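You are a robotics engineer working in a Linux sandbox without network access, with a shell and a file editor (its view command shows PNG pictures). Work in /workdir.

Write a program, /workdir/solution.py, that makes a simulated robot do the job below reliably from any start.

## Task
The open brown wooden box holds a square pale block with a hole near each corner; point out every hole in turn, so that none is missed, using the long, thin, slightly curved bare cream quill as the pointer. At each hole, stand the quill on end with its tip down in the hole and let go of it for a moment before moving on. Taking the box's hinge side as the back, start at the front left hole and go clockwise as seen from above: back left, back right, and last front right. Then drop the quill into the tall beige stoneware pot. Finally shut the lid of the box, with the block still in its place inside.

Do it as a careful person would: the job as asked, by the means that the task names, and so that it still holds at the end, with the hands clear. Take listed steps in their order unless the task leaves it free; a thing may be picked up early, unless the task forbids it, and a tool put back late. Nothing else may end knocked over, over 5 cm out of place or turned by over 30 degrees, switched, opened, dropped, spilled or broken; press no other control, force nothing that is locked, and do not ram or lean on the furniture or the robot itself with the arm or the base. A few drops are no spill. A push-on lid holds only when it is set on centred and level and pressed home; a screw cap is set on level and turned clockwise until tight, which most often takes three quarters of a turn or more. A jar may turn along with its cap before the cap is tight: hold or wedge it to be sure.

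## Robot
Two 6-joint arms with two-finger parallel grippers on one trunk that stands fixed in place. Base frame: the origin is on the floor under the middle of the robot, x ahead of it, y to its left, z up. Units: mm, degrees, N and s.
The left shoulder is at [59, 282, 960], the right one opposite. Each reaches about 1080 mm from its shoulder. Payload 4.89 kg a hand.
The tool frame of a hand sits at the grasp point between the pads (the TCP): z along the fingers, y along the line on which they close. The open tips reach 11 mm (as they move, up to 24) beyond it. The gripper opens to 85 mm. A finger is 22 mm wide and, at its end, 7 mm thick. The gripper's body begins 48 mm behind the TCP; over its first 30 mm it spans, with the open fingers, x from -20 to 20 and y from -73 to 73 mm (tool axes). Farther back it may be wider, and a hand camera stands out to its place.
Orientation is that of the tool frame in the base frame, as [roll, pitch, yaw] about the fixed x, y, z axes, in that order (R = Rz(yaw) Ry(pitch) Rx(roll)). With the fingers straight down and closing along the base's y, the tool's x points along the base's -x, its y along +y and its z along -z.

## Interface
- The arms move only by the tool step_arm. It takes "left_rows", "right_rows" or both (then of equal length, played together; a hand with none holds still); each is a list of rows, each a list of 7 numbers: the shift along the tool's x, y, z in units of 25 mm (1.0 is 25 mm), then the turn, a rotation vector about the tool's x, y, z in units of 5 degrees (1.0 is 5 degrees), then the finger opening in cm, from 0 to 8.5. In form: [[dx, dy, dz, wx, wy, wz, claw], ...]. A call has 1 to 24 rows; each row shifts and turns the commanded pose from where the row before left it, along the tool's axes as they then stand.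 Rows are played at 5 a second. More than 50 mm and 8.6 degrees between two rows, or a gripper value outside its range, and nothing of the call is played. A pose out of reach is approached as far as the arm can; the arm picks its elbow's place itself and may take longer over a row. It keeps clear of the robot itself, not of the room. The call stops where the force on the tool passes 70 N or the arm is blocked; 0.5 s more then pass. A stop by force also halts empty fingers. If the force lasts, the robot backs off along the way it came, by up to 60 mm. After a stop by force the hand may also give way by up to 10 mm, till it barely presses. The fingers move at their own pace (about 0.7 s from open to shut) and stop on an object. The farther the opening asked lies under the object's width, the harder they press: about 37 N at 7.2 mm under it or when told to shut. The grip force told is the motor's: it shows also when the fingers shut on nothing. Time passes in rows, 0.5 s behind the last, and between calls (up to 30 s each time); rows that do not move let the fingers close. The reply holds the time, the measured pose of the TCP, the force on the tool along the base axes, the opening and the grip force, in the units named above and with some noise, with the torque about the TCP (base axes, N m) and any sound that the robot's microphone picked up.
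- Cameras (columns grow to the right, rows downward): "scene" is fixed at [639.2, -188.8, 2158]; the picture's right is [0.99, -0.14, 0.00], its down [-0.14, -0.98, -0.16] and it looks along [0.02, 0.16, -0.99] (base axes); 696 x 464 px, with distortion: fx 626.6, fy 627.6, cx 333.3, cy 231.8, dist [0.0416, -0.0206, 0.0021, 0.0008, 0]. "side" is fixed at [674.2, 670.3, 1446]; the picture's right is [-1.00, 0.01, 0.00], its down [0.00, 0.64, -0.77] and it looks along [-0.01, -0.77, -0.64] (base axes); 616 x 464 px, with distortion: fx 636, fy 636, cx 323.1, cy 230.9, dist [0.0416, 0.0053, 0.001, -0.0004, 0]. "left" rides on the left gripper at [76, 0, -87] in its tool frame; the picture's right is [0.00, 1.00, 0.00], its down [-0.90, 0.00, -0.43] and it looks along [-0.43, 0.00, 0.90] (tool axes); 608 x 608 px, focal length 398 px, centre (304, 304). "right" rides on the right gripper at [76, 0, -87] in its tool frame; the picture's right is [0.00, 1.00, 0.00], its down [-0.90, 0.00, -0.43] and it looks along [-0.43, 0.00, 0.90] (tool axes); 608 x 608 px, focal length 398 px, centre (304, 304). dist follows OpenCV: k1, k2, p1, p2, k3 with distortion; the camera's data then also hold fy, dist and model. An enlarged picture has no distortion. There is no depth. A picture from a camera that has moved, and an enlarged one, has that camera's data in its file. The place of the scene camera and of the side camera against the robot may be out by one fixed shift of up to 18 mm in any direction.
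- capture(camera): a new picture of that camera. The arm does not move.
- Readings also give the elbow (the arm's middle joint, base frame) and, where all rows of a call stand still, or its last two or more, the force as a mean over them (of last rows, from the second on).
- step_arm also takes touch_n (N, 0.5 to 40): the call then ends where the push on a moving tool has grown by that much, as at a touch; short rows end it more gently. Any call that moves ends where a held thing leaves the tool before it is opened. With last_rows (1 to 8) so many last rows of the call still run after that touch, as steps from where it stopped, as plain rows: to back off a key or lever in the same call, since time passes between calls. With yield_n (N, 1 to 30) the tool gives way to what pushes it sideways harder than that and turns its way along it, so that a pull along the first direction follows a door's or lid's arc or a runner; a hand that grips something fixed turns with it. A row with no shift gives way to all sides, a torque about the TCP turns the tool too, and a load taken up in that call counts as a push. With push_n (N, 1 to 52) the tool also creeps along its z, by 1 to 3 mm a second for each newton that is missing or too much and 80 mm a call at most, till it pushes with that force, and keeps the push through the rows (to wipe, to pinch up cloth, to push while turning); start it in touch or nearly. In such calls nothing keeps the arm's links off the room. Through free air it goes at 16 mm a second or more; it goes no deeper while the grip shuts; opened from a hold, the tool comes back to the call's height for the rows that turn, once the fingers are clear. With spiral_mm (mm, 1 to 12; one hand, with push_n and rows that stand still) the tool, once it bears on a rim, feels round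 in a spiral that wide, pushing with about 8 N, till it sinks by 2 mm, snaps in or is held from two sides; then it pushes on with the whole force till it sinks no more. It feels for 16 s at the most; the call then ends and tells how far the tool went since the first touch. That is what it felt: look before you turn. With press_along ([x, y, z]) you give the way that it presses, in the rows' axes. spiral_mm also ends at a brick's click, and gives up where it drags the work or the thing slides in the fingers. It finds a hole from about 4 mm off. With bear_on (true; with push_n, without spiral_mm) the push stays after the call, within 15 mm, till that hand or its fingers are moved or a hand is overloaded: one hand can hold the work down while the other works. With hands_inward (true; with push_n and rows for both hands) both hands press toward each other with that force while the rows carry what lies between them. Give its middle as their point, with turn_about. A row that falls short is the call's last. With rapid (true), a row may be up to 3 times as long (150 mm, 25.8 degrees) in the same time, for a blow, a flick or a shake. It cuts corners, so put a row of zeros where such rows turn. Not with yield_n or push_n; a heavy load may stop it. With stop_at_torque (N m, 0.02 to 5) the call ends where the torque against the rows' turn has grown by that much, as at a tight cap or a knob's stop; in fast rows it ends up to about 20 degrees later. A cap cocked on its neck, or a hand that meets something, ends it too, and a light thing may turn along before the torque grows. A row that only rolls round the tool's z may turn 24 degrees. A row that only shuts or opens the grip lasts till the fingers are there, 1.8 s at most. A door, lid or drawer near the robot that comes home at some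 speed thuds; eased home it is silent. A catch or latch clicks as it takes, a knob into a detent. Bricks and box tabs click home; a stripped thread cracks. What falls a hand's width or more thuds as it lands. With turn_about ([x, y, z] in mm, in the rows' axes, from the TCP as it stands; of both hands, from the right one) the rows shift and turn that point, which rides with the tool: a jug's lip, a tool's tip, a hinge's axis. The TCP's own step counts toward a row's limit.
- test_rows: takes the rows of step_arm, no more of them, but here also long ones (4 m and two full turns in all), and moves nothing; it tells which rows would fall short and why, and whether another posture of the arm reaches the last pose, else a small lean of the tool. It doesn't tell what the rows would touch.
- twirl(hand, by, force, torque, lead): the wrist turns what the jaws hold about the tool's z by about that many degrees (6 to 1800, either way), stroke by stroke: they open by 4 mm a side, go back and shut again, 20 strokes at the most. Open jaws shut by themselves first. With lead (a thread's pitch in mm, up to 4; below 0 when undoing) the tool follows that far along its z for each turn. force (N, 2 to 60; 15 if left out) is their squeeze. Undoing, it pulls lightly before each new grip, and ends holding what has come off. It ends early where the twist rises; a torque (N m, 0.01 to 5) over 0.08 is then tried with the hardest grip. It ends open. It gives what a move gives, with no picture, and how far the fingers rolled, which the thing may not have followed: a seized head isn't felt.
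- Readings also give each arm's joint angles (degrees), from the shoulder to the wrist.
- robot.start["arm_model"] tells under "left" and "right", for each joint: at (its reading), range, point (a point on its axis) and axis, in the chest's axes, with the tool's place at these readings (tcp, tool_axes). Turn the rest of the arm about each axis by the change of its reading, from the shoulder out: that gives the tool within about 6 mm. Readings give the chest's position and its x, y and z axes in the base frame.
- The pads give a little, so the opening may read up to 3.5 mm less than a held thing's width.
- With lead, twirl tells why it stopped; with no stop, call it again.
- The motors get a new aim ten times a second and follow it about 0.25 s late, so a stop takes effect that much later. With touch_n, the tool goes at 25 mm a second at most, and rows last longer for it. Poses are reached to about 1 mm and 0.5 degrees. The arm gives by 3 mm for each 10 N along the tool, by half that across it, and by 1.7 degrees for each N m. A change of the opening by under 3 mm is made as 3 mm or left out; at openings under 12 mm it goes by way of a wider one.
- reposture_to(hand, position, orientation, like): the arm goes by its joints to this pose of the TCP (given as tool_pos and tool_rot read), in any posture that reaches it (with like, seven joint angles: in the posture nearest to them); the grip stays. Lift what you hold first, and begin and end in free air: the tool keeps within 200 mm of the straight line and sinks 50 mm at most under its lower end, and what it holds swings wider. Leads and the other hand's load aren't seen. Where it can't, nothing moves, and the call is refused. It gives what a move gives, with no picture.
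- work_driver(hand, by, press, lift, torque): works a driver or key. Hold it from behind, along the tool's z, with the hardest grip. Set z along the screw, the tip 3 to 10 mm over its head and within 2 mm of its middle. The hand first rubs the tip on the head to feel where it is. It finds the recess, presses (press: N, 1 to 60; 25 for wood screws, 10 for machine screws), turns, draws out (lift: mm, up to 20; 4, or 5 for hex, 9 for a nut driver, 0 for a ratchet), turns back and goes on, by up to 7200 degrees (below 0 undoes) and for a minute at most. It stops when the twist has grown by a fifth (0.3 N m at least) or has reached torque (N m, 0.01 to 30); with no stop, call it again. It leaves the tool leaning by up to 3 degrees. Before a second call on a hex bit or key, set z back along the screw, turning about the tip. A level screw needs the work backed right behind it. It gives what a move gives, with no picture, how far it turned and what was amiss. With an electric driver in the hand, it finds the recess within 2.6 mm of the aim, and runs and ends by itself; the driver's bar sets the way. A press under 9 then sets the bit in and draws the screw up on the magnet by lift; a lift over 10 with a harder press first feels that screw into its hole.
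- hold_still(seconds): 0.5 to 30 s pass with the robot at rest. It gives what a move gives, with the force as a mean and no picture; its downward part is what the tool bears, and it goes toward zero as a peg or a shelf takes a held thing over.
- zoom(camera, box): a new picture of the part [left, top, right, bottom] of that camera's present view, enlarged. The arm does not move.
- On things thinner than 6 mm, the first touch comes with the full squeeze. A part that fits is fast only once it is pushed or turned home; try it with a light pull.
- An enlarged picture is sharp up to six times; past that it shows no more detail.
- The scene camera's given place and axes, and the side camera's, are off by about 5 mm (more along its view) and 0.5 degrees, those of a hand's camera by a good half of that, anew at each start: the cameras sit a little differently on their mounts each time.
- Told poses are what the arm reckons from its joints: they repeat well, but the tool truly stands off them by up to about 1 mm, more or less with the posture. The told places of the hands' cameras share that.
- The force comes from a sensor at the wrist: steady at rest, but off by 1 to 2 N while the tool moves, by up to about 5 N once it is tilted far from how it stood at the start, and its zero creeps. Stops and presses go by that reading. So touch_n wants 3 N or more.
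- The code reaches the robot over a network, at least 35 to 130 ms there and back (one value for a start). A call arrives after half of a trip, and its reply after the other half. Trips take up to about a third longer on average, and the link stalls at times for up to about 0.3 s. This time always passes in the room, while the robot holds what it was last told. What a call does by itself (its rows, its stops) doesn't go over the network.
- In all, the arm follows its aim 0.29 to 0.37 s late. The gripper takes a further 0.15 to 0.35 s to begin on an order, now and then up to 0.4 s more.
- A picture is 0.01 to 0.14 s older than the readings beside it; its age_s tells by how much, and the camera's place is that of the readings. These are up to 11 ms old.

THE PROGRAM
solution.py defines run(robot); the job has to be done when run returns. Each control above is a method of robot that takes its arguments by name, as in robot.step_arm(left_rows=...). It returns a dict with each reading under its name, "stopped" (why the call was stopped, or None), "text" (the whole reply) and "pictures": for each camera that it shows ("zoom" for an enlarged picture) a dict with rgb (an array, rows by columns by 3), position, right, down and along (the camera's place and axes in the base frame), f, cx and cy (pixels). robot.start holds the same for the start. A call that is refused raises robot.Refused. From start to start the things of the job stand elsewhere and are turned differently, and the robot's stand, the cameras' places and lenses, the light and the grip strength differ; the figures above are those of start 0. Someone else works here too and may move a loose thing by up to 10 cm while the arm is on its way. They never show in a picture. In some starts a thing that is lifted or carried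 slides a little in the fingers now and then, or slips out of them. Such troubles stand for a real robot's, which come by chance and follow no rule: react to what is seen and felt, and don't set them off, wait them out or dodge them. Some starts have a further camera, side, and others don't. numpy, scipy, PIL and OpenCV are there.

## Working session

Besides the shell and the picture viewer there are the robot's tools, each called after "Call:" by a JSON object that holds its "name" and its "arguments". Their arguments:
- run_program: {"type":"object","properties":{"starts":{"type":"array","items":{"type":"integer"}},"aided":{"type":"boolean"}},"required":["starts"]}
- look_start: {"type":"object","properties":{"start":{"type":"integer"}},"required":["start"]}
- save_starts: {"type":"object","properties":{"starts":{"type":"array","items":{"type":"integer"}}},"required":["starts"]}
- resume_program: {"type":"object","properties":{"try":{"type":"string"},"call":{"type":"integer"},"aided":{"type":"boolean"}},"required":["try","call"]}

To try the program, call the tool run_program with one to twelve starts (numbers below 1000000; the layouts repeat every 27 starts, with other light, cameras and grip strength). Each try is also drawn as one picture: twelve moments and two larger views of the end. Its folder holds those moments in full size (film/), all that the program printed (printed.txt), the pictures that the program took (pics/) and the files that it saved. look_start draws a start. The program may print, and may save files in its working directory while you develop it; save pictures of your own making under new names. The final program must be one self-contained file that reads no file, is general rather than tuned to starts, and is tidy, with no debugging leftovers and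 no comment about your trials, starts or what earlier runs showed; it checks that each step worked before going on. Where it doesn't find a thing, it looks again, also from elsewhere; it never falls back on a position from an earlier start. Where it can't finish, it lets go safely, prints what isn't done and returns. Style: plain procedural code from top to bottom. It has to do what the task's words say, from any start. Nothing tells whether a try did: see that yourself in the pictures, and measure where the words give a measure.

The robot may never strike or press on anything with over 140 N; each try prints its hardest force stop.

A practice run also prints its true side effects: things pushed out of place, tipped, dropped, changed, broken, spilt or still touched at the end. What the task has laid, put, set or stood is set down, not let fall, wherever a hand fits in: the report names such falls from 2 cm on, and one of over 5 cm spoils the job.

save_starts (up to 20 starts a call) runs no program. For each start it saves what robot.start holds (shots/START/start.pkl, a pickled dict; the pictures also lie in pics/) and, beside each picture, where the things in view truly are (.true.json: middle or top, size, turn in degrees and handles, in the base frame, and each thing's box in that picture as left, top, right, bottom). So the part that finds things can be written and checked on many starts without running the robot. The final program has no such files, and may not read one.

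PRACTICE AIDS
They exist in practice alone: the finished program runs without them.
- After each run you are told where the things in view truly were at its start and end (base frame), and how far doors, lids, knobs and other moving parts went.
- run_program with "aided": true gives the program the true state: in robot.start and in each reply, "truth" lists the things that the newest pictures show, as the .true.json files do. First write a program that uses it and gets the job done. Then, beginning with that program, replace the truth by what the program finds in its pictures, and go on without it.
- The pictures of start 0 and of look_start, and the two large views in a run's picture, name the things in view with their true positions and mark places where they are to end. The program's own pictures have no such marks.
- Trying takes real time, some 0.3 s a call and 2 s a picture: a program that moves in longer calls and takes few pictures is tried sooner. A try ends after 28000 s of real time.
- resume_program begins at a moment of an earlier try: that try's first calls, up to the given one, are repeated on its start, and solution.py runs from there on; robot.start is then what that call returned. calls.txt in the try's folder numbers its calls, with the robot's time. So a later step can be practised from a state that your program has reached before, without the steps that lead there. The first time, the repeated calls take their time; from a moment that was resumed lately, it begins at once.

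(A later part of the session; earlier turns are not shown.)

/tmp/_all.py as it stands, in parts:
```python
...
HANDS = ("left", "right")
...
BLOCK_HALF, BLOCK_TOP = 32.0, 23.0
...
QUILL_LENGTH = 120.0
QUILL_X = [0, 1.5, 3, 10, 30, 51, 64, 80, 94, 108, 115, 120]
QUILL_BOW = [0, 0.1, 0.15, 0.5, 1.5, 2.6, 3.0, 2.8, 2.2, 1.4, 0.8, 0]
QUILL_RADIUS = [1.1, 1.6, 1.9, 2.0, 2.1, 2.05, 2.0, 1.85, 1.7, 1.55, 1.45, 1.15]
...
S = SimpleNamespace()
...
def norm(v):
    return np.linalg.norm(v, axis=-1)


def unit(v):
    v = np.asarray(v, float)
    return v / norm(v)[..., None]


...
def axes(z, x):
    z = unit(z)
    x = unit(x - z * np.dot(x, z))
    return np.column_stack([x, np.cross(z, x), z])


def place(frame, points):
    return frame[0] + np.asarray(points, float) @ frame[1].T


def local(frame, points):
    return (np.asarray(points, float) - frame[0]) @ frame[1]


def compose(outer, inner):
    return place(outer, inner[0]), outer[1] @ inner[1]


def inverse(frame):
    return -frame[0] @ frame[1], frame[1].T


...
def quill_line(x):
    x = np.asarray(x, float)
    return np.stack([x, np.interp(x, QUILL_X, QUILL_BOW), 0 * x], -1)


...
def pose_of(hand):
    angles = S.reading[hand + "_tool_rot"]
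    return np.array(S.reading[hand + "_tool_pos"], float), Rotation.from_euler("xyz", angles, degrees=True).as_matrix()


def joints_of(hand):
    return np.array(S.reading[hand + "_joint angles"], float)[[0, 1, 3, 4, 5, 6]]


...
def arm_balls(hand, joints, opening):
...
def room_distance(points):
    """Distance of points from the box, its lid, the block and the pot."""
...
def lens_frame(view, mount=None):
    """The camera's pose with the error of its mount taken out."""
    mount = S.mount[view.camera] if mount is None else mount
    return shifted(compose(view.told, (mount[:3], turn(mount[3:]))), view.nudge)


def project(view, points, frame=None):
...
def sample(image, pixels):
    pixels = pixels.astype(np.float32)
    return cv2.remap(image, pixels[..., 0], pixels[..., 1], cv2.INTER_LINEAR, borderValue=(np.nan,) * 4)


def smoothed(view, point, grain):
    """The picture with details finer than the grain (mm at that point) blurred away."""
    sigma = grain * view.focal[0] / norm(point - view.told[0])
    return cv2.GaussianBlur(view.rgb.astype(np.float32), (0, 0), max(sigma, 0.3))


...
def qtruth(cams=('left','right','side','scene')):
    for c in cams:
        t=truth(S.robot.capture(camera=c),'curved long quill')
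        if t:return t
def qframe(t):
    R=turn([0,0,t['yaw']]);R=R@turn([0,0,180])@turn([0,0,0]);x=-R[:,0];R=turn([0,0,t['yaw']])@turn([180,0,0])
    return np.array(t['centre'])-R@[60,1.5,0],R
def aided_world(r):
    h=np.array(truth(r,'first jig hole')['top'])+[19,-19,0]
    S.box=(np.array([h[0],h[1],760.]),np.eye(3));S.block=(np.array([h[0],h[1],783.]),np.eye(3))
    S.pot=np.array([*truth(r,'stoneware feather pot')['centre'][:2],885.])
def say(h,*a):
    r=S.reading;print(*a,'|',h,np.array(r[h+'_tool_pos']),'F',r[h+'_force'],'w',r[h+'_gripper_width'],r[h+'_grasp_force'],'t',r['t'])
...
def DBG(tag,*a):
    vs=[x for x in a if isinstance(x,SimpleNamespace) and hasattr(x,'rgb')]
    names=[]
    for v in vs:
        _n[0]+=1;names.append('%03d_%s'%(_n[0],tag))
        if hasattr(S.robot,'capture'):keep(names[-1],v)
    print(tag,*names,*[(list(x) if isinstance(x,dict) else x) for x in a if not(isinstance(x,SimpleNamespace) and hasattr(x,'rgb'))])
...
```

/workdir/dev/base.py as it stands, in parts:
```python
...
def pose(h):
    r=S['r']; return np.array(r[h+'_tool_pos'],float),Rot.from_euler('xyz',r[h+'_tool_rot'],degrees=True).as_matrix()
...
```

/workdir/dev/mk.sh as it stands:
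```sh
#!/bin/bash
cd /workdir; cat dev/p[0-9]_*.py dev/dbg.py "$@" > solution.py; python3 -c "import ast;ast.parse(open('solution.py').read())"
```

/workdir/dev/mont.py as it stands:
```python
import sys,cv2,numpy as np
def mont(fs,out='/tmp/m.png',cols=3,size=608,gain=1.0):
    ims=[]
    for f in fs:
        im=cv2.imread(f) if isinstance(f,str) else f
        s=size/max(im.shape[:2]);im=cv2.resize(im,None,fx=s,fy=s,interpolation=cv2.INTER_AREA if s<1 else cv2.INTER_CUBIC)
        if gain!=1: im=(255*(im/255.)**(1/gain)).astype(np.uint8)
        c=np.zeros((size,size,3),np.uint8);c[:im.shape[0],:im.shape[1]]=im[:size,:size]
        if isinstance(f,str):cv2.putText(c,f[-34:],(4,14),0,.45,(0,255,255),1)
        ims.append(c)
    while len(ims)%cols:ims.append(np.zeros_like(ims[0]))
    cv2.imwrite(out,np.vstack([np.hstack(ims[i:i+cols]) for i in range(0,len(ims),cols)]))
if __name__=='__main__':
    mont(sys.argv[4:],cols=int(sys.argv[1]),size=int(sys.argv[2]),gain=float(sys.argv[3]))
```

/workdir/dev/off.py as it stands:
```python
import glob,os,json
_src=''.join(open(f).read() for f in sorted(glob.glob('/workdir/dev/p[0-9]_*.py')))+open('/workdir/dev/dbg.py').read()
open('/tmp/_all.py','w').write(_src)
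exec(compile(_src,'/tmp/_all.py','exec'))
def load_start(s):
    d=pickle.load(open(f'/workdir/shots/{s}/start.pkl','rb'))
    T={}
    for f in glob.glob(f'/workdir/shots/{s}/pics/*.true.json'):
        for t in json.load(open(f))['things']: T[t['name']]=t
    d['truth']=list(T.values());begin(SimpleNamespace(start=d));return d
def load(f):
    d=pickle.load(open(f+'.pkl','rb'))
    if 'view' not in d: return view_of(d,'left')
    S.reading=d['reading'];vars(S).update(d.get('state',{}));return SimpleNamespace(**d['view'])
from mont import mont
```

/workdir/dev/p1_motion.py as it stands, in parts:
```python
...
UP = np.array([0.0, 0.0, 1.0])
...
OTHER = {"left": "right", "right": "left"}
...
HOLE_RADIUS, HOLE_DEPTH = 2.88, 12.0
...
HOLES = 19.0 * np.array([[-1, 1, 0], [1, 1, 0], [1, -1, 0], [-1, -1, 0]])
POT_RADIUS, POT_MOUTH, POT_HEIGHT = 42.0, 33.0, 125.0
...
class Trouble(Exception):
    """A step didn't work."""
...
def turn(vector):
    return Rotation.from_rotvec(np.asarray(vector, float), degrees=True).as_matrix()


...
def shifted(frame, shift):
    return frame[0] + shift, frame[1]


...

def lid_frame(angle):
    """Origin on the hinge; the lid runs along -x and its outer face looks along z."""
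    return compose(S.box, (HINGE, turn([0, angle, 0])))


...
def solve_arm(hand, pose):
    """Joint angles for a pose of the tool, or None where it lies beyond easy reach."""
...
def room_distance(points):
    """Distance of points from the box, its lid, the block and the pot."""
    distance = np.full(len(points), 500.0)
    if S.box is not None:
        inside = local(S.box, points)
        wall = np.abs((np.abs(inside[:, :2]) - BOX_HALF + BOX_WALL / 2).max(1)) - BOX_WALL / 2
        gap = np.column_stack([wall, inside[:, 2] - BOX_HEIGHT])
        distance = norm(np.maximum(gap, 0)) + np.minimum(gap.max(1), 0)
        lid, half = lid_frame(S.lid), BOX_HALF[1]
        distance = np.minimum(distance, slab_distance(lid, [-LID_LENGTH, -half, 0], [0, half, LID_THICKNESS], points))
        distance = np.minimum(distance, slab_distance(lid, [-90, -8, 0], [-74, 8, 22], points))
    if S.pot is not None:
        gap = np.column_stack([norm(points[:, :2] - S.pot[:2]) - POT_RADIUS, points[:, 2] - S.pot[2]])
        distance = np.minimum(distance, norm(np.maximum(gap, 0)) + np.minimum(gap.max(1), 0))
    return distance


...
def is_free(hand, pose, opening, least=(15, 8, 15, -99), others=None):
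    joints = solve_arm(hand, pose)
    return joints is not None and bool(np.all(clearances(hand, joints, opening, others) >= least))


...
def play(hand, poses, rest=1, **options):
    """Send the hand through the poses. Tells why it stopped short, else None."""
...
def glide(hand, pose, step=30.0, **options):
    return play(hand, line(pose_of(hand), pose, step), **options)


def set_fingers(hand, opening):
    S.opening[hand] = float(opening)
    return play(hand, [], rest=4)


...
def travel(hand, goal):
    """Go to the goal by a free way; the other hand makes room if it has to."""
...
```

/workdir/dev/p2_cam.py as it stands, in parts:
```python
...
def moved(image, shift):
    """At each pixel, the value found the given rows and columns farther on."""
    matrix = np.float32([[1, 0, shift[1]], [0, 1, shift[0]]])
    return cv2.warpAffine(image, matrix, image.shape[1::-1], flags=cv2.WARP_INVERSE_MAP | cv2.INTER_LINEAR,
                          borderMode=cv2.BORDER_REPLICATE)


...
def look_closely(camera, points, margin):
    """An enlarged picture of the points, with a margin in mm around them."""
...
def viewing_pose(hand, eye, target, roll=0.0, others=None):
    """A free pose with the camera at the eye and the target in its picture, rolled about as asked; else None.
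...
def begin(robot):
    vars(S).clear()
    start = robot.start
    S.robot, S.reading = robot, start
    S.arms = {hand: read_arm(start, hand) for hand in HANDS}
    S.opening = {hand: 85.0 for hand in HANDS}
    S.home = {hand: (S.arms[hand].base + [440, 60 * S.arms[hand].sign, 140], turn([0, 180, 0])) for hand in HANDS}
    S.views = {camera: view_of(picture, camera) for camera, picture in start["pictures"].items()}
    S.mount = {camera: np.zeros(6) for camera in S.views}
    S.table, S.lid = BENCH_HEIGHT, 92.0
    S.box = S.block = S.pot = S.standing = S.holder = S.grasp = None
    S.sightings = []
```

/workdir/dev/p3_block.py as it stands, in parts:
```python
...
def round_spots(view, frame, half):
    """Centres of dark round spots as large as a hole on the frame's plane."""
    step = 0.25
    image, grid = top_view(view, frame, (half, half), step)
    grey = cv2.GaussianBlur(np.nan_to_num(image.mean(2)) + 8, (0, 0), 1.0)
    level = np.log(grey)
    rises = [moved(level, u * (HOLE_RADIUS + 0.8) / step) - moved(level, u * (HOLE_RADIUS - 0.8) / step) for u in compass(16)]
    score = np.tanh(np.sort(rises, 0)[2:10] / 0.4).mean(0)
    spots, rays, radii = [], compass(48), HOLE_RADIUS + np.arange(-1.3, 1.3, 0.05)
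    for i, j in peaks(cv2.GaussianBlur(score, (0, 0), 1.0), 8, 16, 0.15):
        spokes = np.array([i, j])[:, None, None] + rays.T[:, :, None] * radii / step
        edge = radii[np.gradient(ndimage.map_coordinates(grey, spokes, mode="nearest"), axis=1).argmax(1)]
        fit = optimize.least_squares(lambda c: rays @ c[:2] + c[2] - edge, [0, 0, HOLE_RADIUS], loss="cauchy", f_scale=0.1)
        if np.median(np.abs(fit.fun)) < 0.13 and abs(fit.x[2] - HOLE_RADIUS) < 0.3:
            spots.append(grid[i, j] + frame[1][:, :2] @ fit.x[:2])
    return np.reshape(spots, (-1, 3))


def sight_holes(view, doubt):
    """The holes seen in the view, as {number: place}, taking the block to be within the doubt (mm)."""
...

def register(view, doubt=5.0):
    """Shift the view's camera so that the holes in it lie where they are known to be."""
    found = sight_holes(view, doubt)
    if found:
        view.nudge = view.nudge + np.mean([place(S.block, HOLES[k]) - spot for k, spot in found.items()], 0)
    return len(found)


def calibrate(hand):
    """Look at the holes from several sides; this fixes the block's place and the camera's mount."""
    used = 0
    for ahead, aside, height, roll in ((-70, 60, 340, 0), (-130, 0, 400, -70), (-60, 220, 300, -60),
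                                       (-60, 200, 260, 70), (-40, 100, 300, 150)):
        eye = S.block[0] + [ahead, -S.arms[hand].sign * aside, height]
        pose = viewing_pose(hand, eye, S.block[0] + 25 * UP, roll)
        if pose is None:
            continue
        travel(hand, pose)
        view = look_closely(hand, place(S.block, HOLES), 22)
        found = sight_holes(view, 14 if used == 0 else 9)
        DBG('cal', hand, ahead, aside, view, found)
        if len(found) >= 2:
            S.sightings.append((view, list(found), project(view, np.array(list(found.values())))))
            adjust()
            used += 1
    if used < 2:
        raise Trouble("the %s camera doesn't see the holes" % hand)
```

View /tmp/m.png

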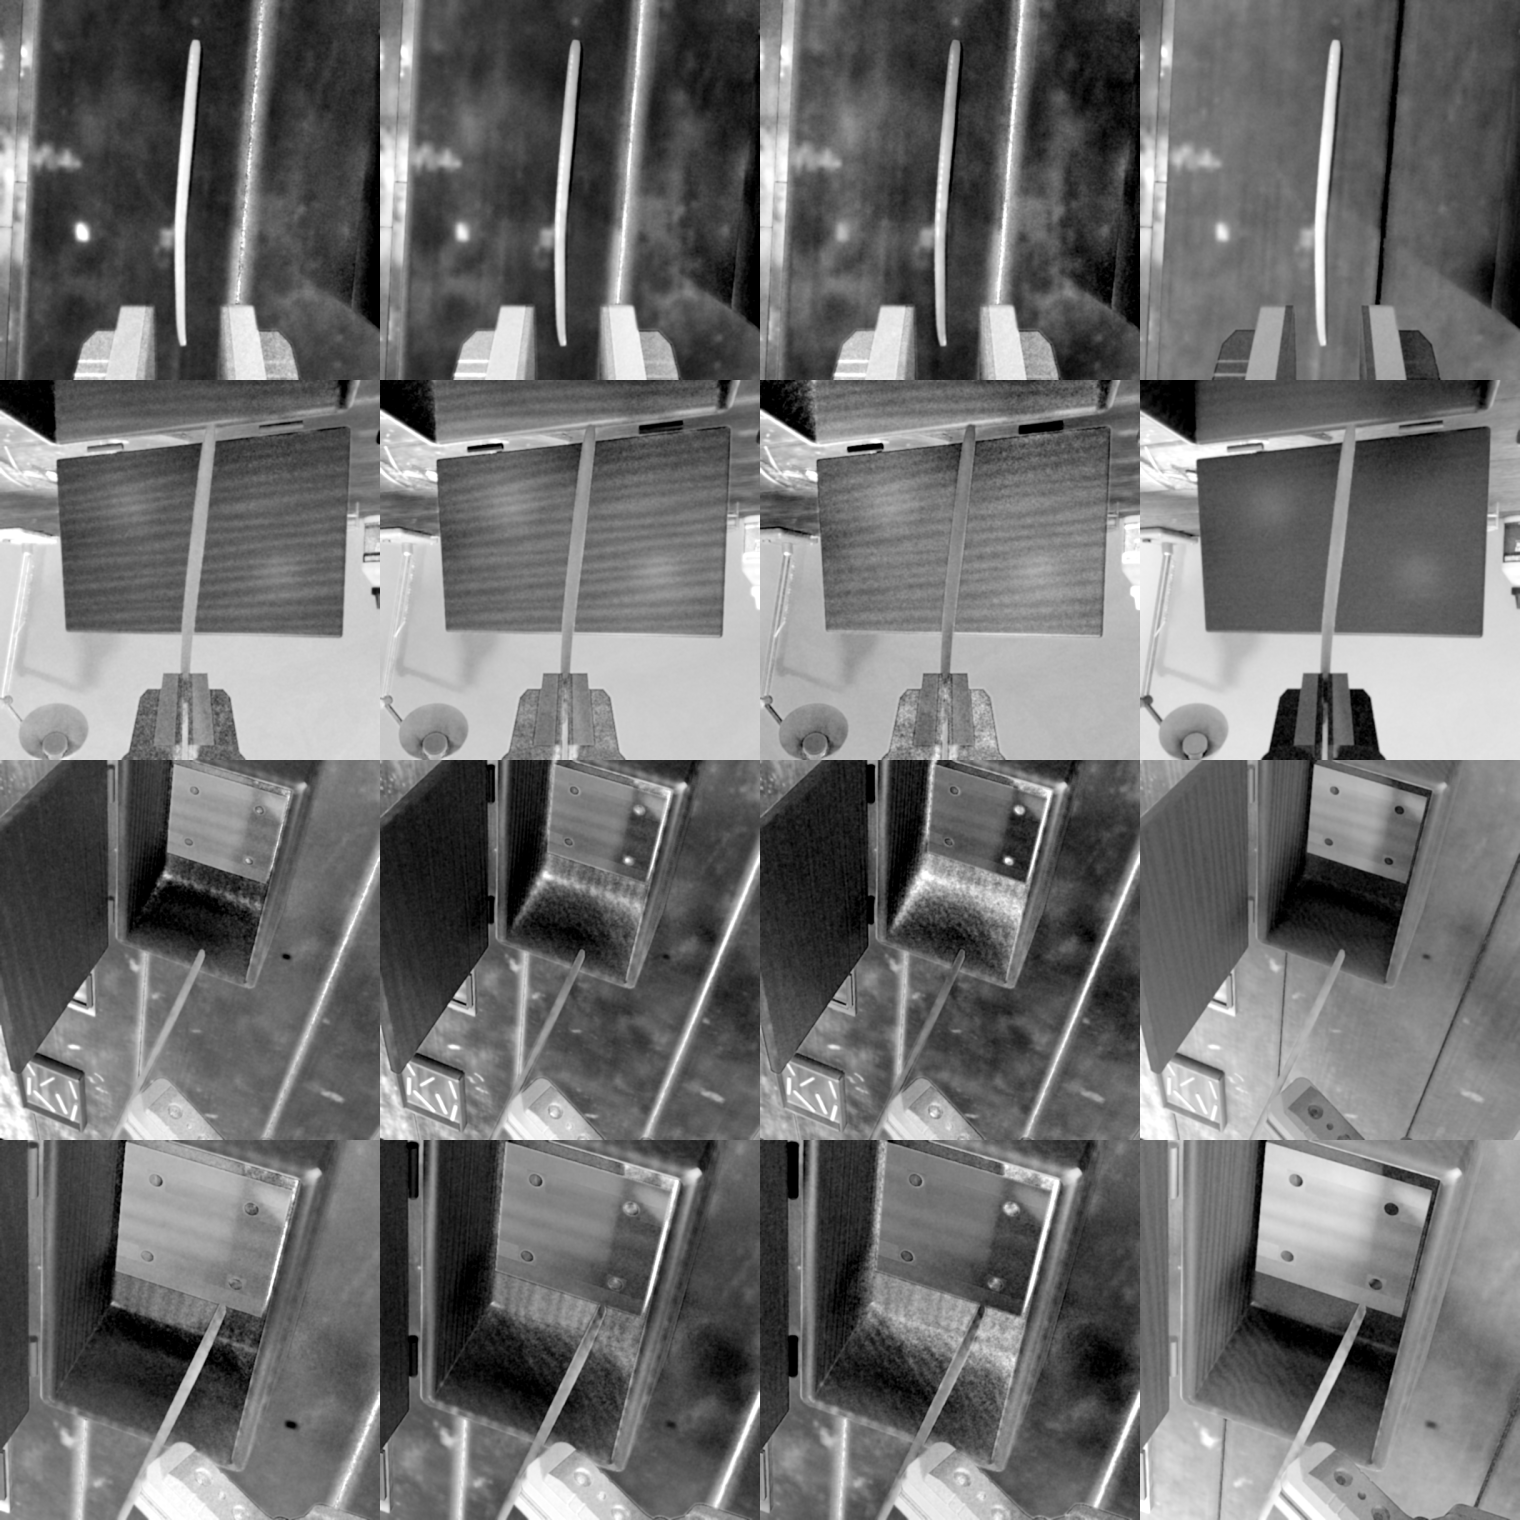

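```bash
cd /workdir; sed -i 's/found = sight_holes(view, 14 if used == 0 else 9)/found = sight_holes(view, 18)/' dev/p3_block.py
cat > dev/p4_quillsee.py <<'E'


# ---------------------------------------------------------------- seeing the quill
#
# What is known of the quill is kept as marks (station, point, direction, doubt): the quill's middle line at that
# station lies level with the point along the direction, to within the doubt.

def paleness(image):
    """High on cream, low on brown wood, and nearly blind to the wood's grain."""
    level = np.log(image + 6)
    return level[..., 1] - 0.8 * level[..., 0]


def hidden(view, points):
    """Which points the box, the pot, the block or a hand hide from the view."""
    eye = lens_frame(view)[0]
    rays, lengths = unit(eye - points), norm(eye - points)
    probes = points[:, None] + rays[:, None] * np.arange(2, 130, 3.0)[:, None]
    covered = (room_distance(probes.reshape(-1, 3)).reshape(len(points), -1) < 0.5).any(1)
    if S.block is not None:
        inside = local(S.block, points)
        covered |= (inside[:, 2] < 0.5) & (np.abs(inside[:, :2]).max(1) < BLOCK_HALF)
    for hand in HANDS:
        balls = arm_balls(hand, joints_of(hand), S.opening[hand])[0]
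        balls = balls[norm(balls[:, :3] - eye) > balls[:, 3] + 20]
        offsets = balls[None, :, :3] - points[:, None]
        nearest = np.clip((offsets * rays[:, None]).sum(2), 0, lengths[:, None])
        covered |= (norm(offsets - nearest[..., None] * rays[:, None]) < balls[:, 3]).any(1)
    return covered


def trace(view, quill, spread):
    """Look for the quill in the view, up to spread = (tip, bow, cut end, lengthwise) mm off its guessed pose."""
    step, eye, axis = 0.2, lens_frame(view)[0], quill[1][:, 0]
    stations = np.arange(-spread[3] - 5, QUILL_LENGTH + spread[3] + 5, 0.5)
    points = place(quill, quill_line(stations))
    across = unit(np.cross(axis, points - eye))
    middle = int((1.3 * max(spread[0], spread[2]) + spread[1] + 5) / step)
    offsets = np.arange(-middle, middle + 1) * step
    image = paleness(smoothed(view, points[len(points) // 2], 0.2))
    sharp = sample(image, project(view, points[:, None] + offsets[:, None] * across[:, None]))
    strip = ndimage.convolve1d(sharp, np.full(7, 1 / 7), axis=0)

    # A bar has an edge on either side; one that is paler than its ground counts most.
    rise = np.nan_to_num(np.roll(strip, -3, 1) - np.roll(strip, 3, 1))
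    radii = np.interp(stations, QUILL_X, np.maximum(QUILL_RADIUS, 1.4))
    rows, columns, reach = np.arange(len(stations))[:, None], np.arange(len(offsets)), np.round(radii / step).astype(int)[:, None]
    left, right = rise[rows, (columns - reach) % len(offsets)], -rise[rows, (columns + reach) % len(offsets)]
    bar = np.tanh(np.maximum(np.minimum(left, right), 0.4 * np.minimum(np.abs(left), np.abs(right))) / 0.04)

    share, bow = stations / QUILL_LENGTH, quill_line(stations)[:, 1] / max(QUILL_BOW)
    shapes = np.array(list(itertools.product(*(np.arange(-s, s + 0.01, d) for s, d in zip(spread, (0.5, 1.0, 0.5))))))
    curves = np.round(shapes @ np.array([1 - share, bow, share])[:, ::6] / step).astype(int) + middle
    weight = ((stations > 0) & (stations < QUILL_LENGTH))[::6]
    best = shapes[(bar[rows[::6, 0], curves] @ weight).argmax()]
    curve = np.round(best @ [1 - share, bow, share] / step).astype(int) + middle

    # Each edge is then placed by itself.
    near = np.arange(-4, 5)
    edges = [(curve[:, None] + sign * reach + near)[rows[:, 0], np.abs(rise[rows, curve[:, None] + sign * reach + near]).argmax(1)]
             for sign in (-1, 1)]
    centres = points + across * ((offsets[edges[0]] + offsets[edges[1]]) / 2)[:, None]
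    strength = bar[rows, curve[:, None] + np.arange(-2, 3)].max(1)
    in_view = np.isfinite(strip[rows[:, 0], curve]) & ~hidden(view, centres)

    sides = [sharp[rows[:, 0], curve + sign * 16] for sign in (-1, 1)]
    contrast = np.nan_to_num(sharp[rows, curve[:, None] + np.arange(-3, 4)].mean(1) - np.mean(sides, 0))
    ends, slide = {}, 0.0
    for station, inward in ((QUILL_LENGTH, -1), (0.0, 1)):
        places = np.flatnonzero(np.abs(stations - station) <= spread[3])
        inner, outer = (places[:, None] + sign * inward * np.arange(1, 9) for sign in (1, -1))
        drop = np.tanh((contrast[inner].mean(1) - np.abs(contrast[outer]).mean(1)) / 0.2)
        drop *= in_view[inner].all(1) & in_view[outer].all(1) & (strength[outer[:, 4:]].mean(1) < 0.5)
        if drop.max() > 0.15:
            end = places[drop.argmax()]
            ends[station], slide = points[end] + across[end] * offsets[curve[end]], stations[end] - station

    on_quill = in_view & (stations - slide > 2) & (stations - slide < QUILL_LENGTH - 2)
    found = on_quill & (strength > 0.45)
    marks = [(stations[i] - slide, centres[i], unit(np.cross(axis, centres[i] - eye)), 0.35 / strength[i])
             for i in np.flatnonzero(found) if i % 4 == 0]
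    marks += [(station, point, unit(np.cross(np.cross(axis, point - eye), point - eye)), 0.4) for station, point in ends.items()]
    return SimpleNamespace(marks=marks, ends=ends, seen=found.sum() / 2, open=on_quill.sum() / 2, stations=stations[found] - slide,
                           widths=(edges[1] - edges[0])[found] * step)


def ties(station, point, doubts, directions=np.eye(3)):
    return [(station, point, direction, doubt) for direction, doubt in zip(directions.T, doubts)]


def fit_quill(marks, guess):
    """The quill's pose that suits the marks best."""
    stations, points, directions, doubts = (np.array(column) for column in zip(*marks))
    share, arch = stations / QUILL_LENGTH, max(QUILL_BOW)
    blend = np.column_stack([1 - share, quill_line(stations)[:, 1] / arch, share])

    def misfit(x):
        tip, bow, end = x.reshape(3, 3)
        shape = [(norm(end - tip) - QUILL_LENGTH) / 0.5, (norm(bow) - arch) / 0.4, bow @ unit(end - tip) / 0.1]
        return np.r_[((blend @ x.reshape(3, 3) - points) * directions).sum(1) / doubts, shape]

    start = np.r_[guess[0], arch * guess[1][:, 1], place(guess, [QUILL_LENGTH, 0, 0])]
    rough = optimize.least_squares(misfit, start, loss="soft_l1").x
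    tip, bow, end = optimize.least_squares(misfit, rough, loss="cauchy", f_scale=1.5).x.reshape(3, 3)
    return tip, axes(end - tip, bow)[:, [2, 0, 1]]


def measure_quill(views, guess, spread, known):
    """The quill's pose from the views and the marks known beforehand, and what each view showed of it."""
    loose = [mark for station in (0, 60, 120) for mark in ties(station, place(guess, quill_line(station)), [15] * 3)]
    quill = guess
    for reach in (spread, (2, 1, 2, max(spread[3] / 2, 3)), (1, 1, 1, 3)):
        traces = [trace(view, quill, reach) for view in views]
        marks = [mark for t in traces if t.seen > 12 for mark in t.marks]
        quill = fit_quill(marks + known + loose, quill)
    return quill, traces
E
cat >> dev/dbg.py <<'E'
def overlay(v,Q=None,tr=None):
    im=(255*(v.rgb[:,:,::-1]/255.)**.7).astype(np.uint8).copy()
    if Q is not None:
        s=np.arange(0,121,4.);P=place(Q,quill_line(s));n=unit(np.cross(Q[1][:,0],P-lens_frame(v)[0]))*np.interp(s,QUILL_X,QUILL_RADIUS)[:,None]
        for u in project(v,np.vstack([P+n,P-n])):cv2.circle(im,tuple(np.round(u*8).astype(int).clip(-9999,9999)),7,(255,255,0),-1,cv2.LINE_AA,3)
    if tr is not None:
        for m in tr.marks:cv2.circle(im,tuple(np.round(project(v,m[1])*8).astype(int)),8 if 0<m[0]<120 else 20,(0,0,255),-1,cv2.LINE_AA,3)
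    return im
E
cat > /tmp/t.py <<'E'
import sys,time;sys.path.insert(0,'/workdir/dev')
exec(open('/workdir/dev/off.py').read())
load_start(0);ims=[]
for a,b in (('018_z70','020_z70'),('022_z30','024_z30'),('026_z8','028_z8')):
    vs=[load('runs/009_start0/'+n) for n in (a,b)];t0=time.time()
    print(register(vs[1]),vs[1].nudge,time.time()-t0)
    T=pose_of('left');G=compose(T,S.grasp)
    kn=ties(100,place(T,[-9,0,22]),[6,.4,6],T[1])
    Q,tr=measure_quill(vs,G,(10,3,5,8),kn)
    g=compose(inverse(T),Q)
    print(Q[0]-S.block[0],g[0],g[1][:,0],g[1][:,1],place(g,quill_line(100)),[(t.seen,t.open,list(t.ends)) for t in tr],time.time()-t0)
    for t in tr:print(np.array([(place(Q,quill_line(m[0]))-m[1])@m[2] for m in t.marks]).round(1))
    ims+=[overlay(v,Q,t) for v,t in zip(vs,tr)]
mont(ims[0::2]+ims[1::2],cols=3,size=600)
E
python3 /tmp/t.py
```

```text
4 [ 0.11 -0.17  0.  ] 0.07053208351135254
[-17.37  23.57  75.86] [78.27  6.55 55.45] [-0.94 -0.06 -0.33] [ 0.11 -0.98 -0.14] [-15.71  -1.29  22.13] [(np.float64(75.0), np.float64(75.5), [0.0]), (np.float64(77.0), np.float64(106.0), [0.0])] 0.23223447799682617
[ 0.   0.   0.1  0.  -0.  -0.  -0.   0.1  0.1 -0.  -0.  -0.  -0.   0.1 -0.  -0.  -0.   0.1  0.1  0.1  0.2  0.2  0.1  0.1  0.1  0.1  0.1  0.1  0.1  0.1  0.2  0.1  0.2  0.2  0.2  0.1  0.2]
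[ 0.2  0.2  0.1  0.1  0.1 -0.  -0.1 -0.1 -0.   0.1 -0.1 -0.1 -0.1 -0.1 -0.  -0.1 -0.1 -0.1 -0.1 -0.1  0.   0.  -0.2  0.  -0.2  0.   0.   0.1 -0.2  0.2  0.2  0.2  0.1  0.5  0.2 -0.1 -0.2  0.1 -0.3
 -2.1]
4 [ 0.12 -0.14  0.  ] 0.05320334434509277
[-16.67  23.45  30.81] [83.05  7.33 57.2 ] [-0.94 -0.07 -0.33] [ 0.15 -0.96 -0.23] [-10.97  -1.17  24.17] [(np.float64(76.0), np.float64(77.5), []), (np.float64(92.0), np.float64(110.0), [0.0])] 0.20693254470825195
[-0.1  0.1 -0.   0.1  0.1  0.1 -0.1 -0.   0.1  0.2  0.3 -0.1 -0.  -0.  -0.  -0.  -0.  -0.  -0.1 -0.1 -0.1 -0.2 -0.2 -0.1 -0.1 -0.1  0.   0.   0.   0.   0.   0.1  0.1  0.1  0.1  0.1  0.5 -0.7]
[ 0.1  0.2  0.1  0.1  0.1  0.   0.  -0.1 -0.1 -0.1 -0.1 -0.1 -0.1 -0.1 -0.1  0.  -0.1 -0.1 -0.1 -0.1  0.   0.   0.2  0.   0.   0.1 -0.1  0.1  0.1 -0.1  0.1  0.1  0.   0.   0.   0.  -0.1 -0.1 -0.
 -0.1  0.2  0.2  0.1 -0.3  0.3 -0.4  0. ]
4 [ 0.01 -0.18  0.  ] 0.0418698787689209
[-17.7   24.08   8.08] [83.63  7.98 57.43] [-0.94 -0.07 -0.34] [ 0.07 -1.    0.02] [-10.13  -1.23  23.82] [(np.float64(41.0), np.float64(49.0), []), (np.float64(105.0), np.float64(111.5), [0.0])] 0.18129491806030273
[ 0.1  0.1  0.   0.   0.   0.1  0.2  0.1  0.1  0.1  0.1  0.2  0.2  0.3  0.3  0.3  0.2  0.2  0.2  0.3 -0.5]
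[ 0.2  0.1  0.1  0.1  0.2  0.2 -0.1 -0.1  0.  -0.1 -0.1 -0.1 -0.2 -0.1 -0.2 -0.2 -0.1 -0.1 -0.1 -0.2 -0.1 -0.1 -0.1 -0.1 -0.1 -0.  -0.  -0.  -0.  -0.  -0.   0.1  0.1  0.1 -0.   0.   0.   0.1  0.1
  0.1  0.2  0.4 -0.1  0.2  0.3  0.2 -0.1  0.1 -0.2  0.3 -0.2 -0.2 -0.2  0. ]
```

View /tmp/m.png

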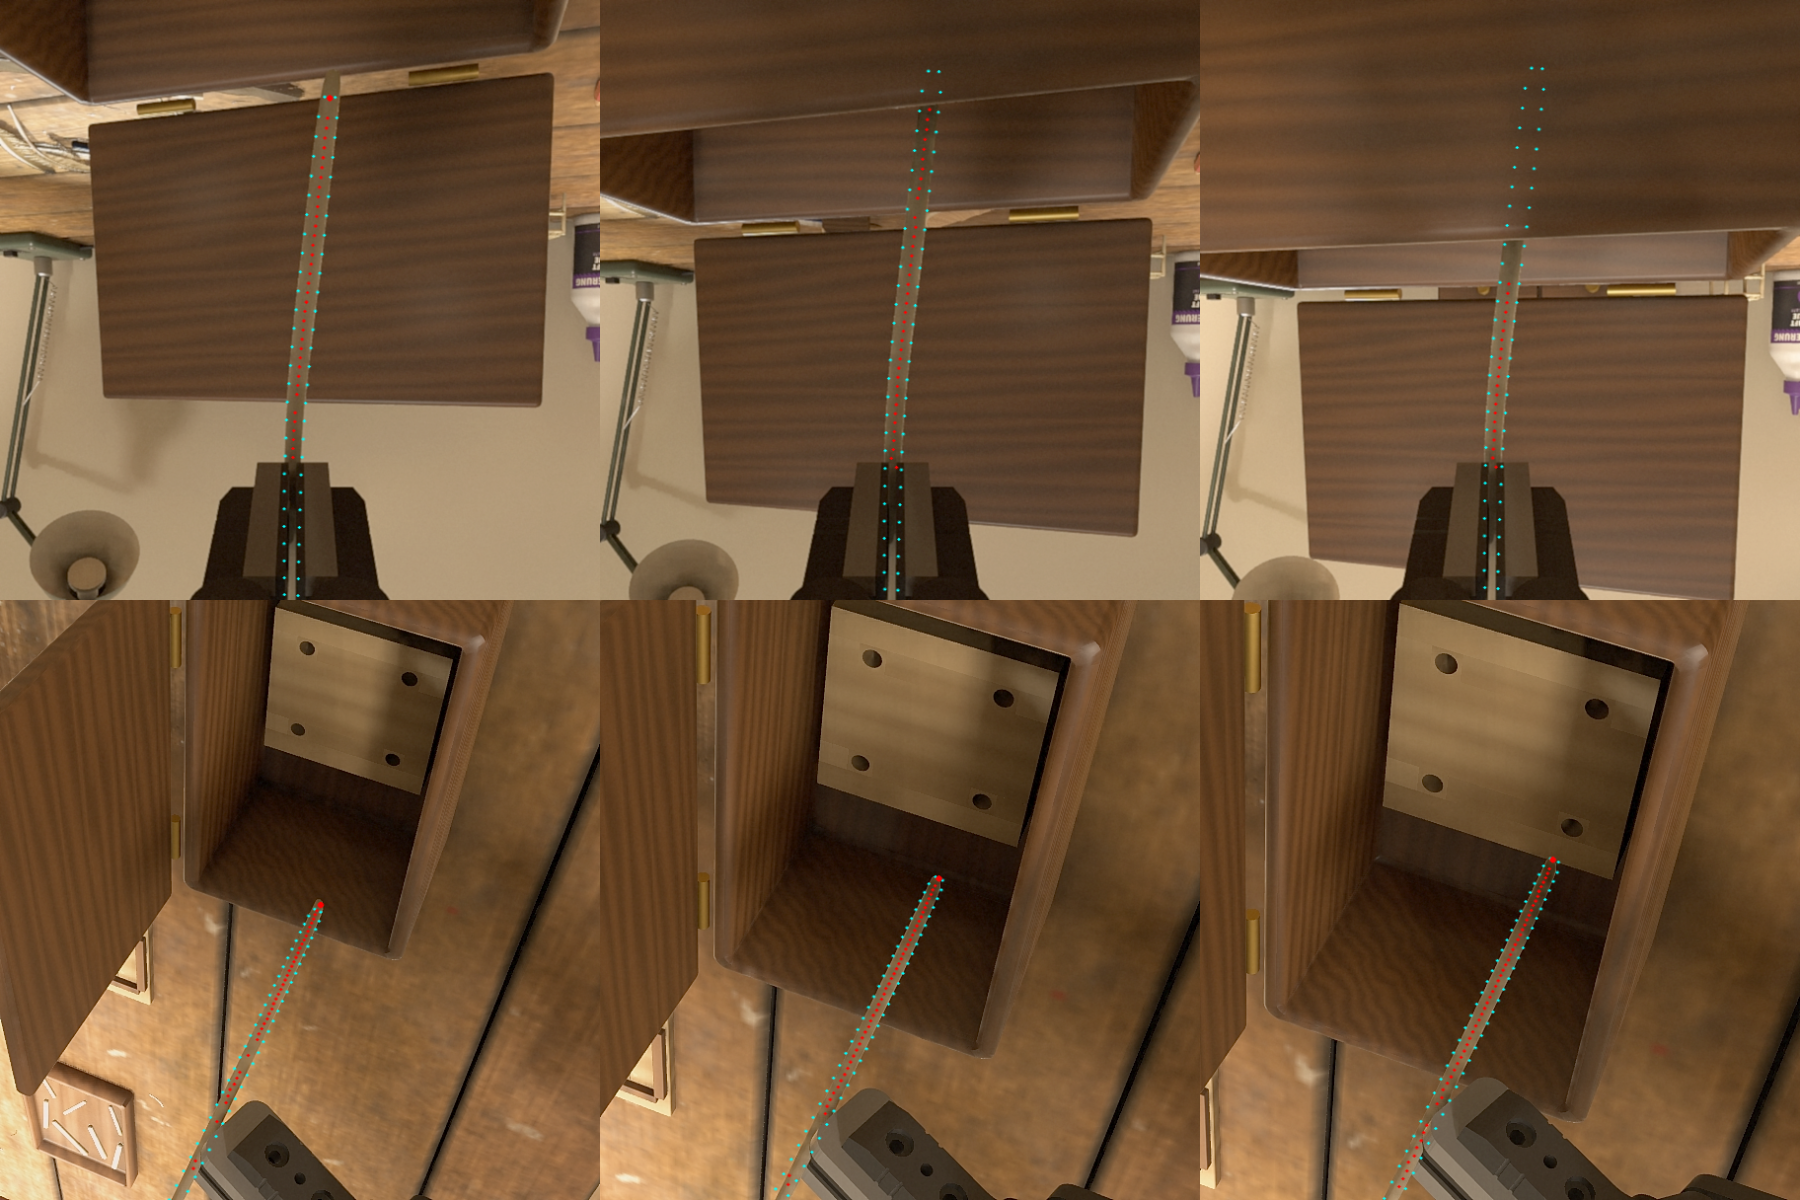

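```bash
cd /workdir; python3 - <<'E'
p='/workdir/dev/p1_motion.py';s=open(p).read()
s=s.replace("""        gap = np.column_stack([norm(points[:, :2] - S.pot[:2]) - POT_RADIUS, points[:, 2] - S.pot[2]])
""","""        radius = norm(points[:, :2] - S.pot[:2])
        gap = np.column_stack([np.maximum(radius - POT_RADIUS, POT_MOUTH - radius), points[:, 2] - S.pot[2]])
""")
s=s.replace('''def lid_frame(angle):''','''def tangent(quill, station):
    """The quill's direction at the station, away from its tip."""
    return unit(np.diff(place(quill, quill_line([max(station - 8, 0), station + 8])), axis=0)[0])


def level(heading):
    return np.array([np.cos(np.radians(heading)), np.sin(np.radians(heading)), 0.0])


def heading_of(direction):
    return np.degrees(np.arctan2(direction[1], direction[0]))


def lid_frame(angle):''')
open(p,'w').write(s)
p='/workdir/dev/p2_cam.py';s=open(p).read()
s=s.replace("    S.sightings = []","    S.sightings, S.skew = [], {hand: 0.0 for hand in HANDS}")
open(p,'w').write(s)
p='/workdir/dev/p3_block.py';s=open(p).read()
a=s.index('def register');b=s.index('def calibrate')
s=s[:a]+'''def follow_block(view):
    """Correct the block's place by the holes in the view: it lies loose and may have been nudged."""
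    found = sight_holes(view, 8)
    if len(found) >= 2:
        model, seen = HOLES[list(found)], local(S.block, np.array(list(found.values())))
        a, b = model - model.mean(0), seen - seen.mean(0)
        spin = turn(np.degrees(np.arctan2(np.cross(a, b)[:, 2].sum(), (a * b).sum())) * UP)
        S.block = compose(S.block, (seen.mean(0) - spin @ model.mean(0), spin))
    return len(found) >= 2


'''+s[b:]
s=s.replace("level = np.log(grey)","shade = np.log(grey)").replace("moved(level,","moved(shade,")
open(p,'w').write(s)
p='/workdir/dev/p4_quillsee.py';s=open(p).read()
s=s.replace("""    level = np.log(image + 6)
    return level[..., 1] - 0.8 * level[..., 0]""","""    shade = np.log(image + 6)
    return shade[..., 1] - 0.8 * shade[..., 0]""")
s=s.replace("""        drop *= in_view[inner].all(1) & in_view[outer].all(1) & (strength[outer[:, 4:]].mean(1) < 0.5)
""","""        beyond = [strength[i - 2::-1][:30] if inward > 0 else strength[i + 2:][:30] for i in places]
        drop *= in_view[inner].all(1) & in_view[outer].all(1) & np.array([np.sum(b > 0.6) < 4 for b in beyond])
""")
open(p,'w').write(s)
E
cat > dev/p6_holes.py <<'E'


# ---------------------------------------------------------------- pointing out the holes

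GRIP_STATION, GRIP_DEPTH, GRIP_OPENING = 100.0, 13.0, 28.0


def held_quill():
    return compose(pose_of(S.holder), S.grasp)


def squeeze(hand):
    """Shut the fingers; tells whether they hold something as thin as the quill."""
    set_fingers(hand, 1.0)
    play(hand, [], rest=3)
    return holds(hand)


def holds(hand):
    return S.reading[hand + "_grasp_force"] > 6 and 1.5 < S.reading[hand + "_gripper_width"] < 6


def upright_pose(grasp, tip, heading):
    """The tool's pose that holds the quill on end with its tip at the point, the fingers pointing at the heading."""
    orientation = axes(UP, level(heading)) @ axes(tangent(grasp, 20), UP).T
    return tip - orientation @ grasp[0], orientation


def hole_heading(hand, grasp, number):
    """The heading at which the hand can best stand the quill in the hole, or None."""
    hole, best = place(S.block, HOLES[number]), (3.0, None)
    straight = heading_of(S.box[1][:, 0])
    for heading in straight + np.arange(-60, 61, 5):
        poses = [upright_pose(grasp, hole + height * UP, heading) for height in (-HOLE_DEPTH, HOVER)]
        joints = [solve_arm(hand, pose) for pose in poses]
        if all(q is not None for q in joints):
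            balls = arm_balls(hand, joints[0], GRIP_OPENING)[0]
            room = min((room_distance(balls[:, :3]) - balls[:, 3]).min(), (balls[:, 2] - balls[:, 3]).min() - S.table - 15)
            merit = min(room, 12) + 0.1 * min(joints[0][2], joints[1][2], 45) - 0.03 * abs(heading - straight)
            best = max(best, (merit, heading), key=lambda b: b[0]) if room > 2 else best
    return best[1]


HOVER = 85.0


def post_watcher(hand):
    """Put the other hand's camera where it looks into the box from the side."""
    watcher = OTHER[hand]
    for aside, height in ((230, 280), (260, 300), (300, 330)):
        eye = place(S.block, [-50, 0, height]) - S.arms[watcher].sign * aside * S.box[1][:, 1]
        pose = viewing_pose(watcher, eye, S.block[0] + 60 * UP, 70)
        if pose is not None:
            if norm(pose[0] - pose_of(watcher)[0]) > 15:
                travel(watcher, pose)
            return
    raise Trouble("the %s camera can't be placed to watch" % watcher)


def both_views(hand, points, margin):
    own = look_closely(hand, points, margin)
    own.nudge = -S.skew[hand] * pose_of(hand)[1][:, 1]
    watch = look_closely(OTHER[hand], np.vstack([points, place(S.block, 1.2 * HOLES)]), margin)
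    follow_block(watch)
    return own, watch


def measure_grasp(hand, spread):
    """See with both cameras how the quill sits in the fingers."""
    tool, guess = pose_of(hand), held_quill()
    stations = np.arange(QUILL_LENGTH)
    station = stations[norm(place(S.grasp, quill_line(stations)) - [0, 0, GRIP_DEPTH + 5]).argmin()]
    pinch = ties(station, place(tool, place(S.grasp, quill_line(station)) * [1, 0, 1]), [6, 2, 6], tool[1])
    views = both_views(hand, place(guess, quill_line([0, station])), 8 + spread[0])
    quill, traces = measure_quill(views, guess, spread, pinch)
    grasp = compose(inverse(tool), quill)
    DBG('grasp', *views, quill[0] - S.block[0], grasp[0], place(grasp, quill_line(station)), [(t.seen, t.open, list(t.ends)) for t in traces])
    if any(t.seen < min(30, 0.5 * t.open) for t in traces):
        raise Trouble("the quill isn't seen in the fingers")
    S.grasp = grasp
    return traces


def insert(hand, number):
    heading = hole_heading(hand, S.grasp, number)
    def over(height):
        return upright_pose(S.grasp, place(S.block, HOLES[number]) + height * UP, heading)
    travel(hand, over(HOVER))
    post_watcher(hand)
    measure_grasp(hand, (14, 4, 6, 10))
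    glide(hand, over(55), step=15, rest=0)
    glide(hand, over(6), step=8, rest=2)
    measure_grasp(hand, (4, 1, 2, 4))
    glide(hand, over(3), step=1.5)
    print(glide(hand, over(-HOLE_DEPTH - 3), step=1, rest=0, touch_n=3))
    say(hand, 'in', held_quill()[0] - place(S.block, HOLES[number]))


def let_go(hand, number):
    hole = place(S.block, HOLES[number])
    tool = pose_of(hand)
    lean = turn(6 * unit(np.cross(tool[1][:, 2], UP)))
    pivot = hole - 7 * UP
    glide(hand, (pivot + lean @ (tool[0] - pivot) + 1.0 * UP, lean @ tool[1]), step=3)
    say(hand, 'leant')
    S.standing = held_quill()
    set_fingers(hand, GRIP_OPENING + 8)
    S.holder = None
    tool = pose_of(hand)
    glide(hand, shifted(tool, -45 * unit(tool[1][:, 2] - 0.3 * UP)), step=10, rest=5)


def measure_standing(hand, number):
    hole = place(S.block, HOLES[number])
    guess = hole - HOLE_DEPTH * UP, axes(UP, S.standing[1][:, 1])[:, [2, 0, 1]]
    views = both_views(hand, place(guess, quill_line([10, QUILL_LENGTH])), 30)
    hole = place(S.block, HOLES[number])
    seated = ties(0, hole - HOLE_DEPTH * UP, [1.2, 1.2, 0.6]) + ties(HOLE_DEPTH, hole, [0.8, 0.8, 1])
    quill, traces = measure_quill(views, guess, (3, 6, 30, 4), seated)
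    DBG('stand', *views, quill[0] - hole, quill[1][:, 0], quill[1][:, 1], [(t.seen, t.open, list(t.ends)) for t in traces])
    S.standing = quill


def standing_grip(hand):
    point, along = place(S.standing, quill_line(GRIP_STATION)), tangent(S.standing, GRIP_STATION)
    straight = heading_of(S.box[1][:, 0])
    for slant, heading in itertools.product((50, 60, 70, 80), sorted(range(-60, 61, 5), key=abs)):
        forward = axes(along, level(straight + heading))[:, 0]
        orientation = axes(forward * np.sin(np.radians(slant)) - along * np.cos(np.radians(slant)), -along)
        pose = point - GRIP_DEPTH * orientation[:, 2], orientation
        if is_free(hand, pose, GRIP_OPENING, (15, 3, 0, -99)):
            return pose


def retake(hand, number):
    pose = standing_grip(hand)
    set_fingers(hand, GRIP_OPENING)
    travel(hand, shifted(pose, -40 * pose[1][:, 2]))
    glide(hand, pose, step=8, rest=2)
    print(squeeze(hand))
    say(hand, 'retaken')
    S.holder, S.grasp, S.standing = hand, compose(inverse(pose), S.standing), None
    hole = place(S.block, HOLES[number])
    heading = heading_of(pose[1][:, 2])
    along = tangent(held_quill(), 10)
    glide(hand, shifted(pose_of(hand), 16 * along), step=3, rest=0)
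    glide(hand, upright_pose(S.grasp, hole + 25 * UP, heading), step=8, rest=0)
    glide(hand, upright_pose(S.grasp, hole + HOVER * UP, heading), step=15)
E
cat > /tmp/e.py <<'E'
def apick(h):
    a=np.radians(20)
    set_fingers(h,14)
    for i in range(2):
        Q=qframe(qtruth());tip=-tangent(Q,100)
        R=axes(tip*np.sin(a)-UP*np.cos(a),tip);g=place(Q,quill_line(100));g[2]=760
        p=g-R@[-11,0,24]
        travel(h,(p+UP*(110 if i==0 else 40),R))
    glide(h,(p+UP*6,R));glide(h,(p-UP*4,R),step=1,touch_n=3,rest=0);say(h,'touch')
    play(h,[shifted(pose_of(h),-1.2*UP)],rest=0);squeeze(h);say(h,'closed')
    S.holder=h;S.grasp=compose(inverse(pose_of(h)),Q)
    glide(h,shifted(pose_of(h),15*UP),step=5);glide(h,shifted(pose_of(h),70*UP));say(h,'lifted')
def run(robot):
    begin(robot);aided_world(robot.start);B=S.block
    for h in('right','left'):
        calibrate(h);travel(h,S.home[h])
    print(S.block[0]-B[0],S.block[1][1,0],S.mount['left'],S.mount['right'])
    h='left';apick(h)
    for k in range(4):
        insert(h,k);let_go(h,k);measure_standing(h,k);t=qtruth();print('TRUE',np.array(t['centre'])-place(S.block,HOLES[k]),t['yaw'],t['tilt']);retake(h,k)
E
dev/mk.sh /tmp/e.py
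```

```text
(no output)
```

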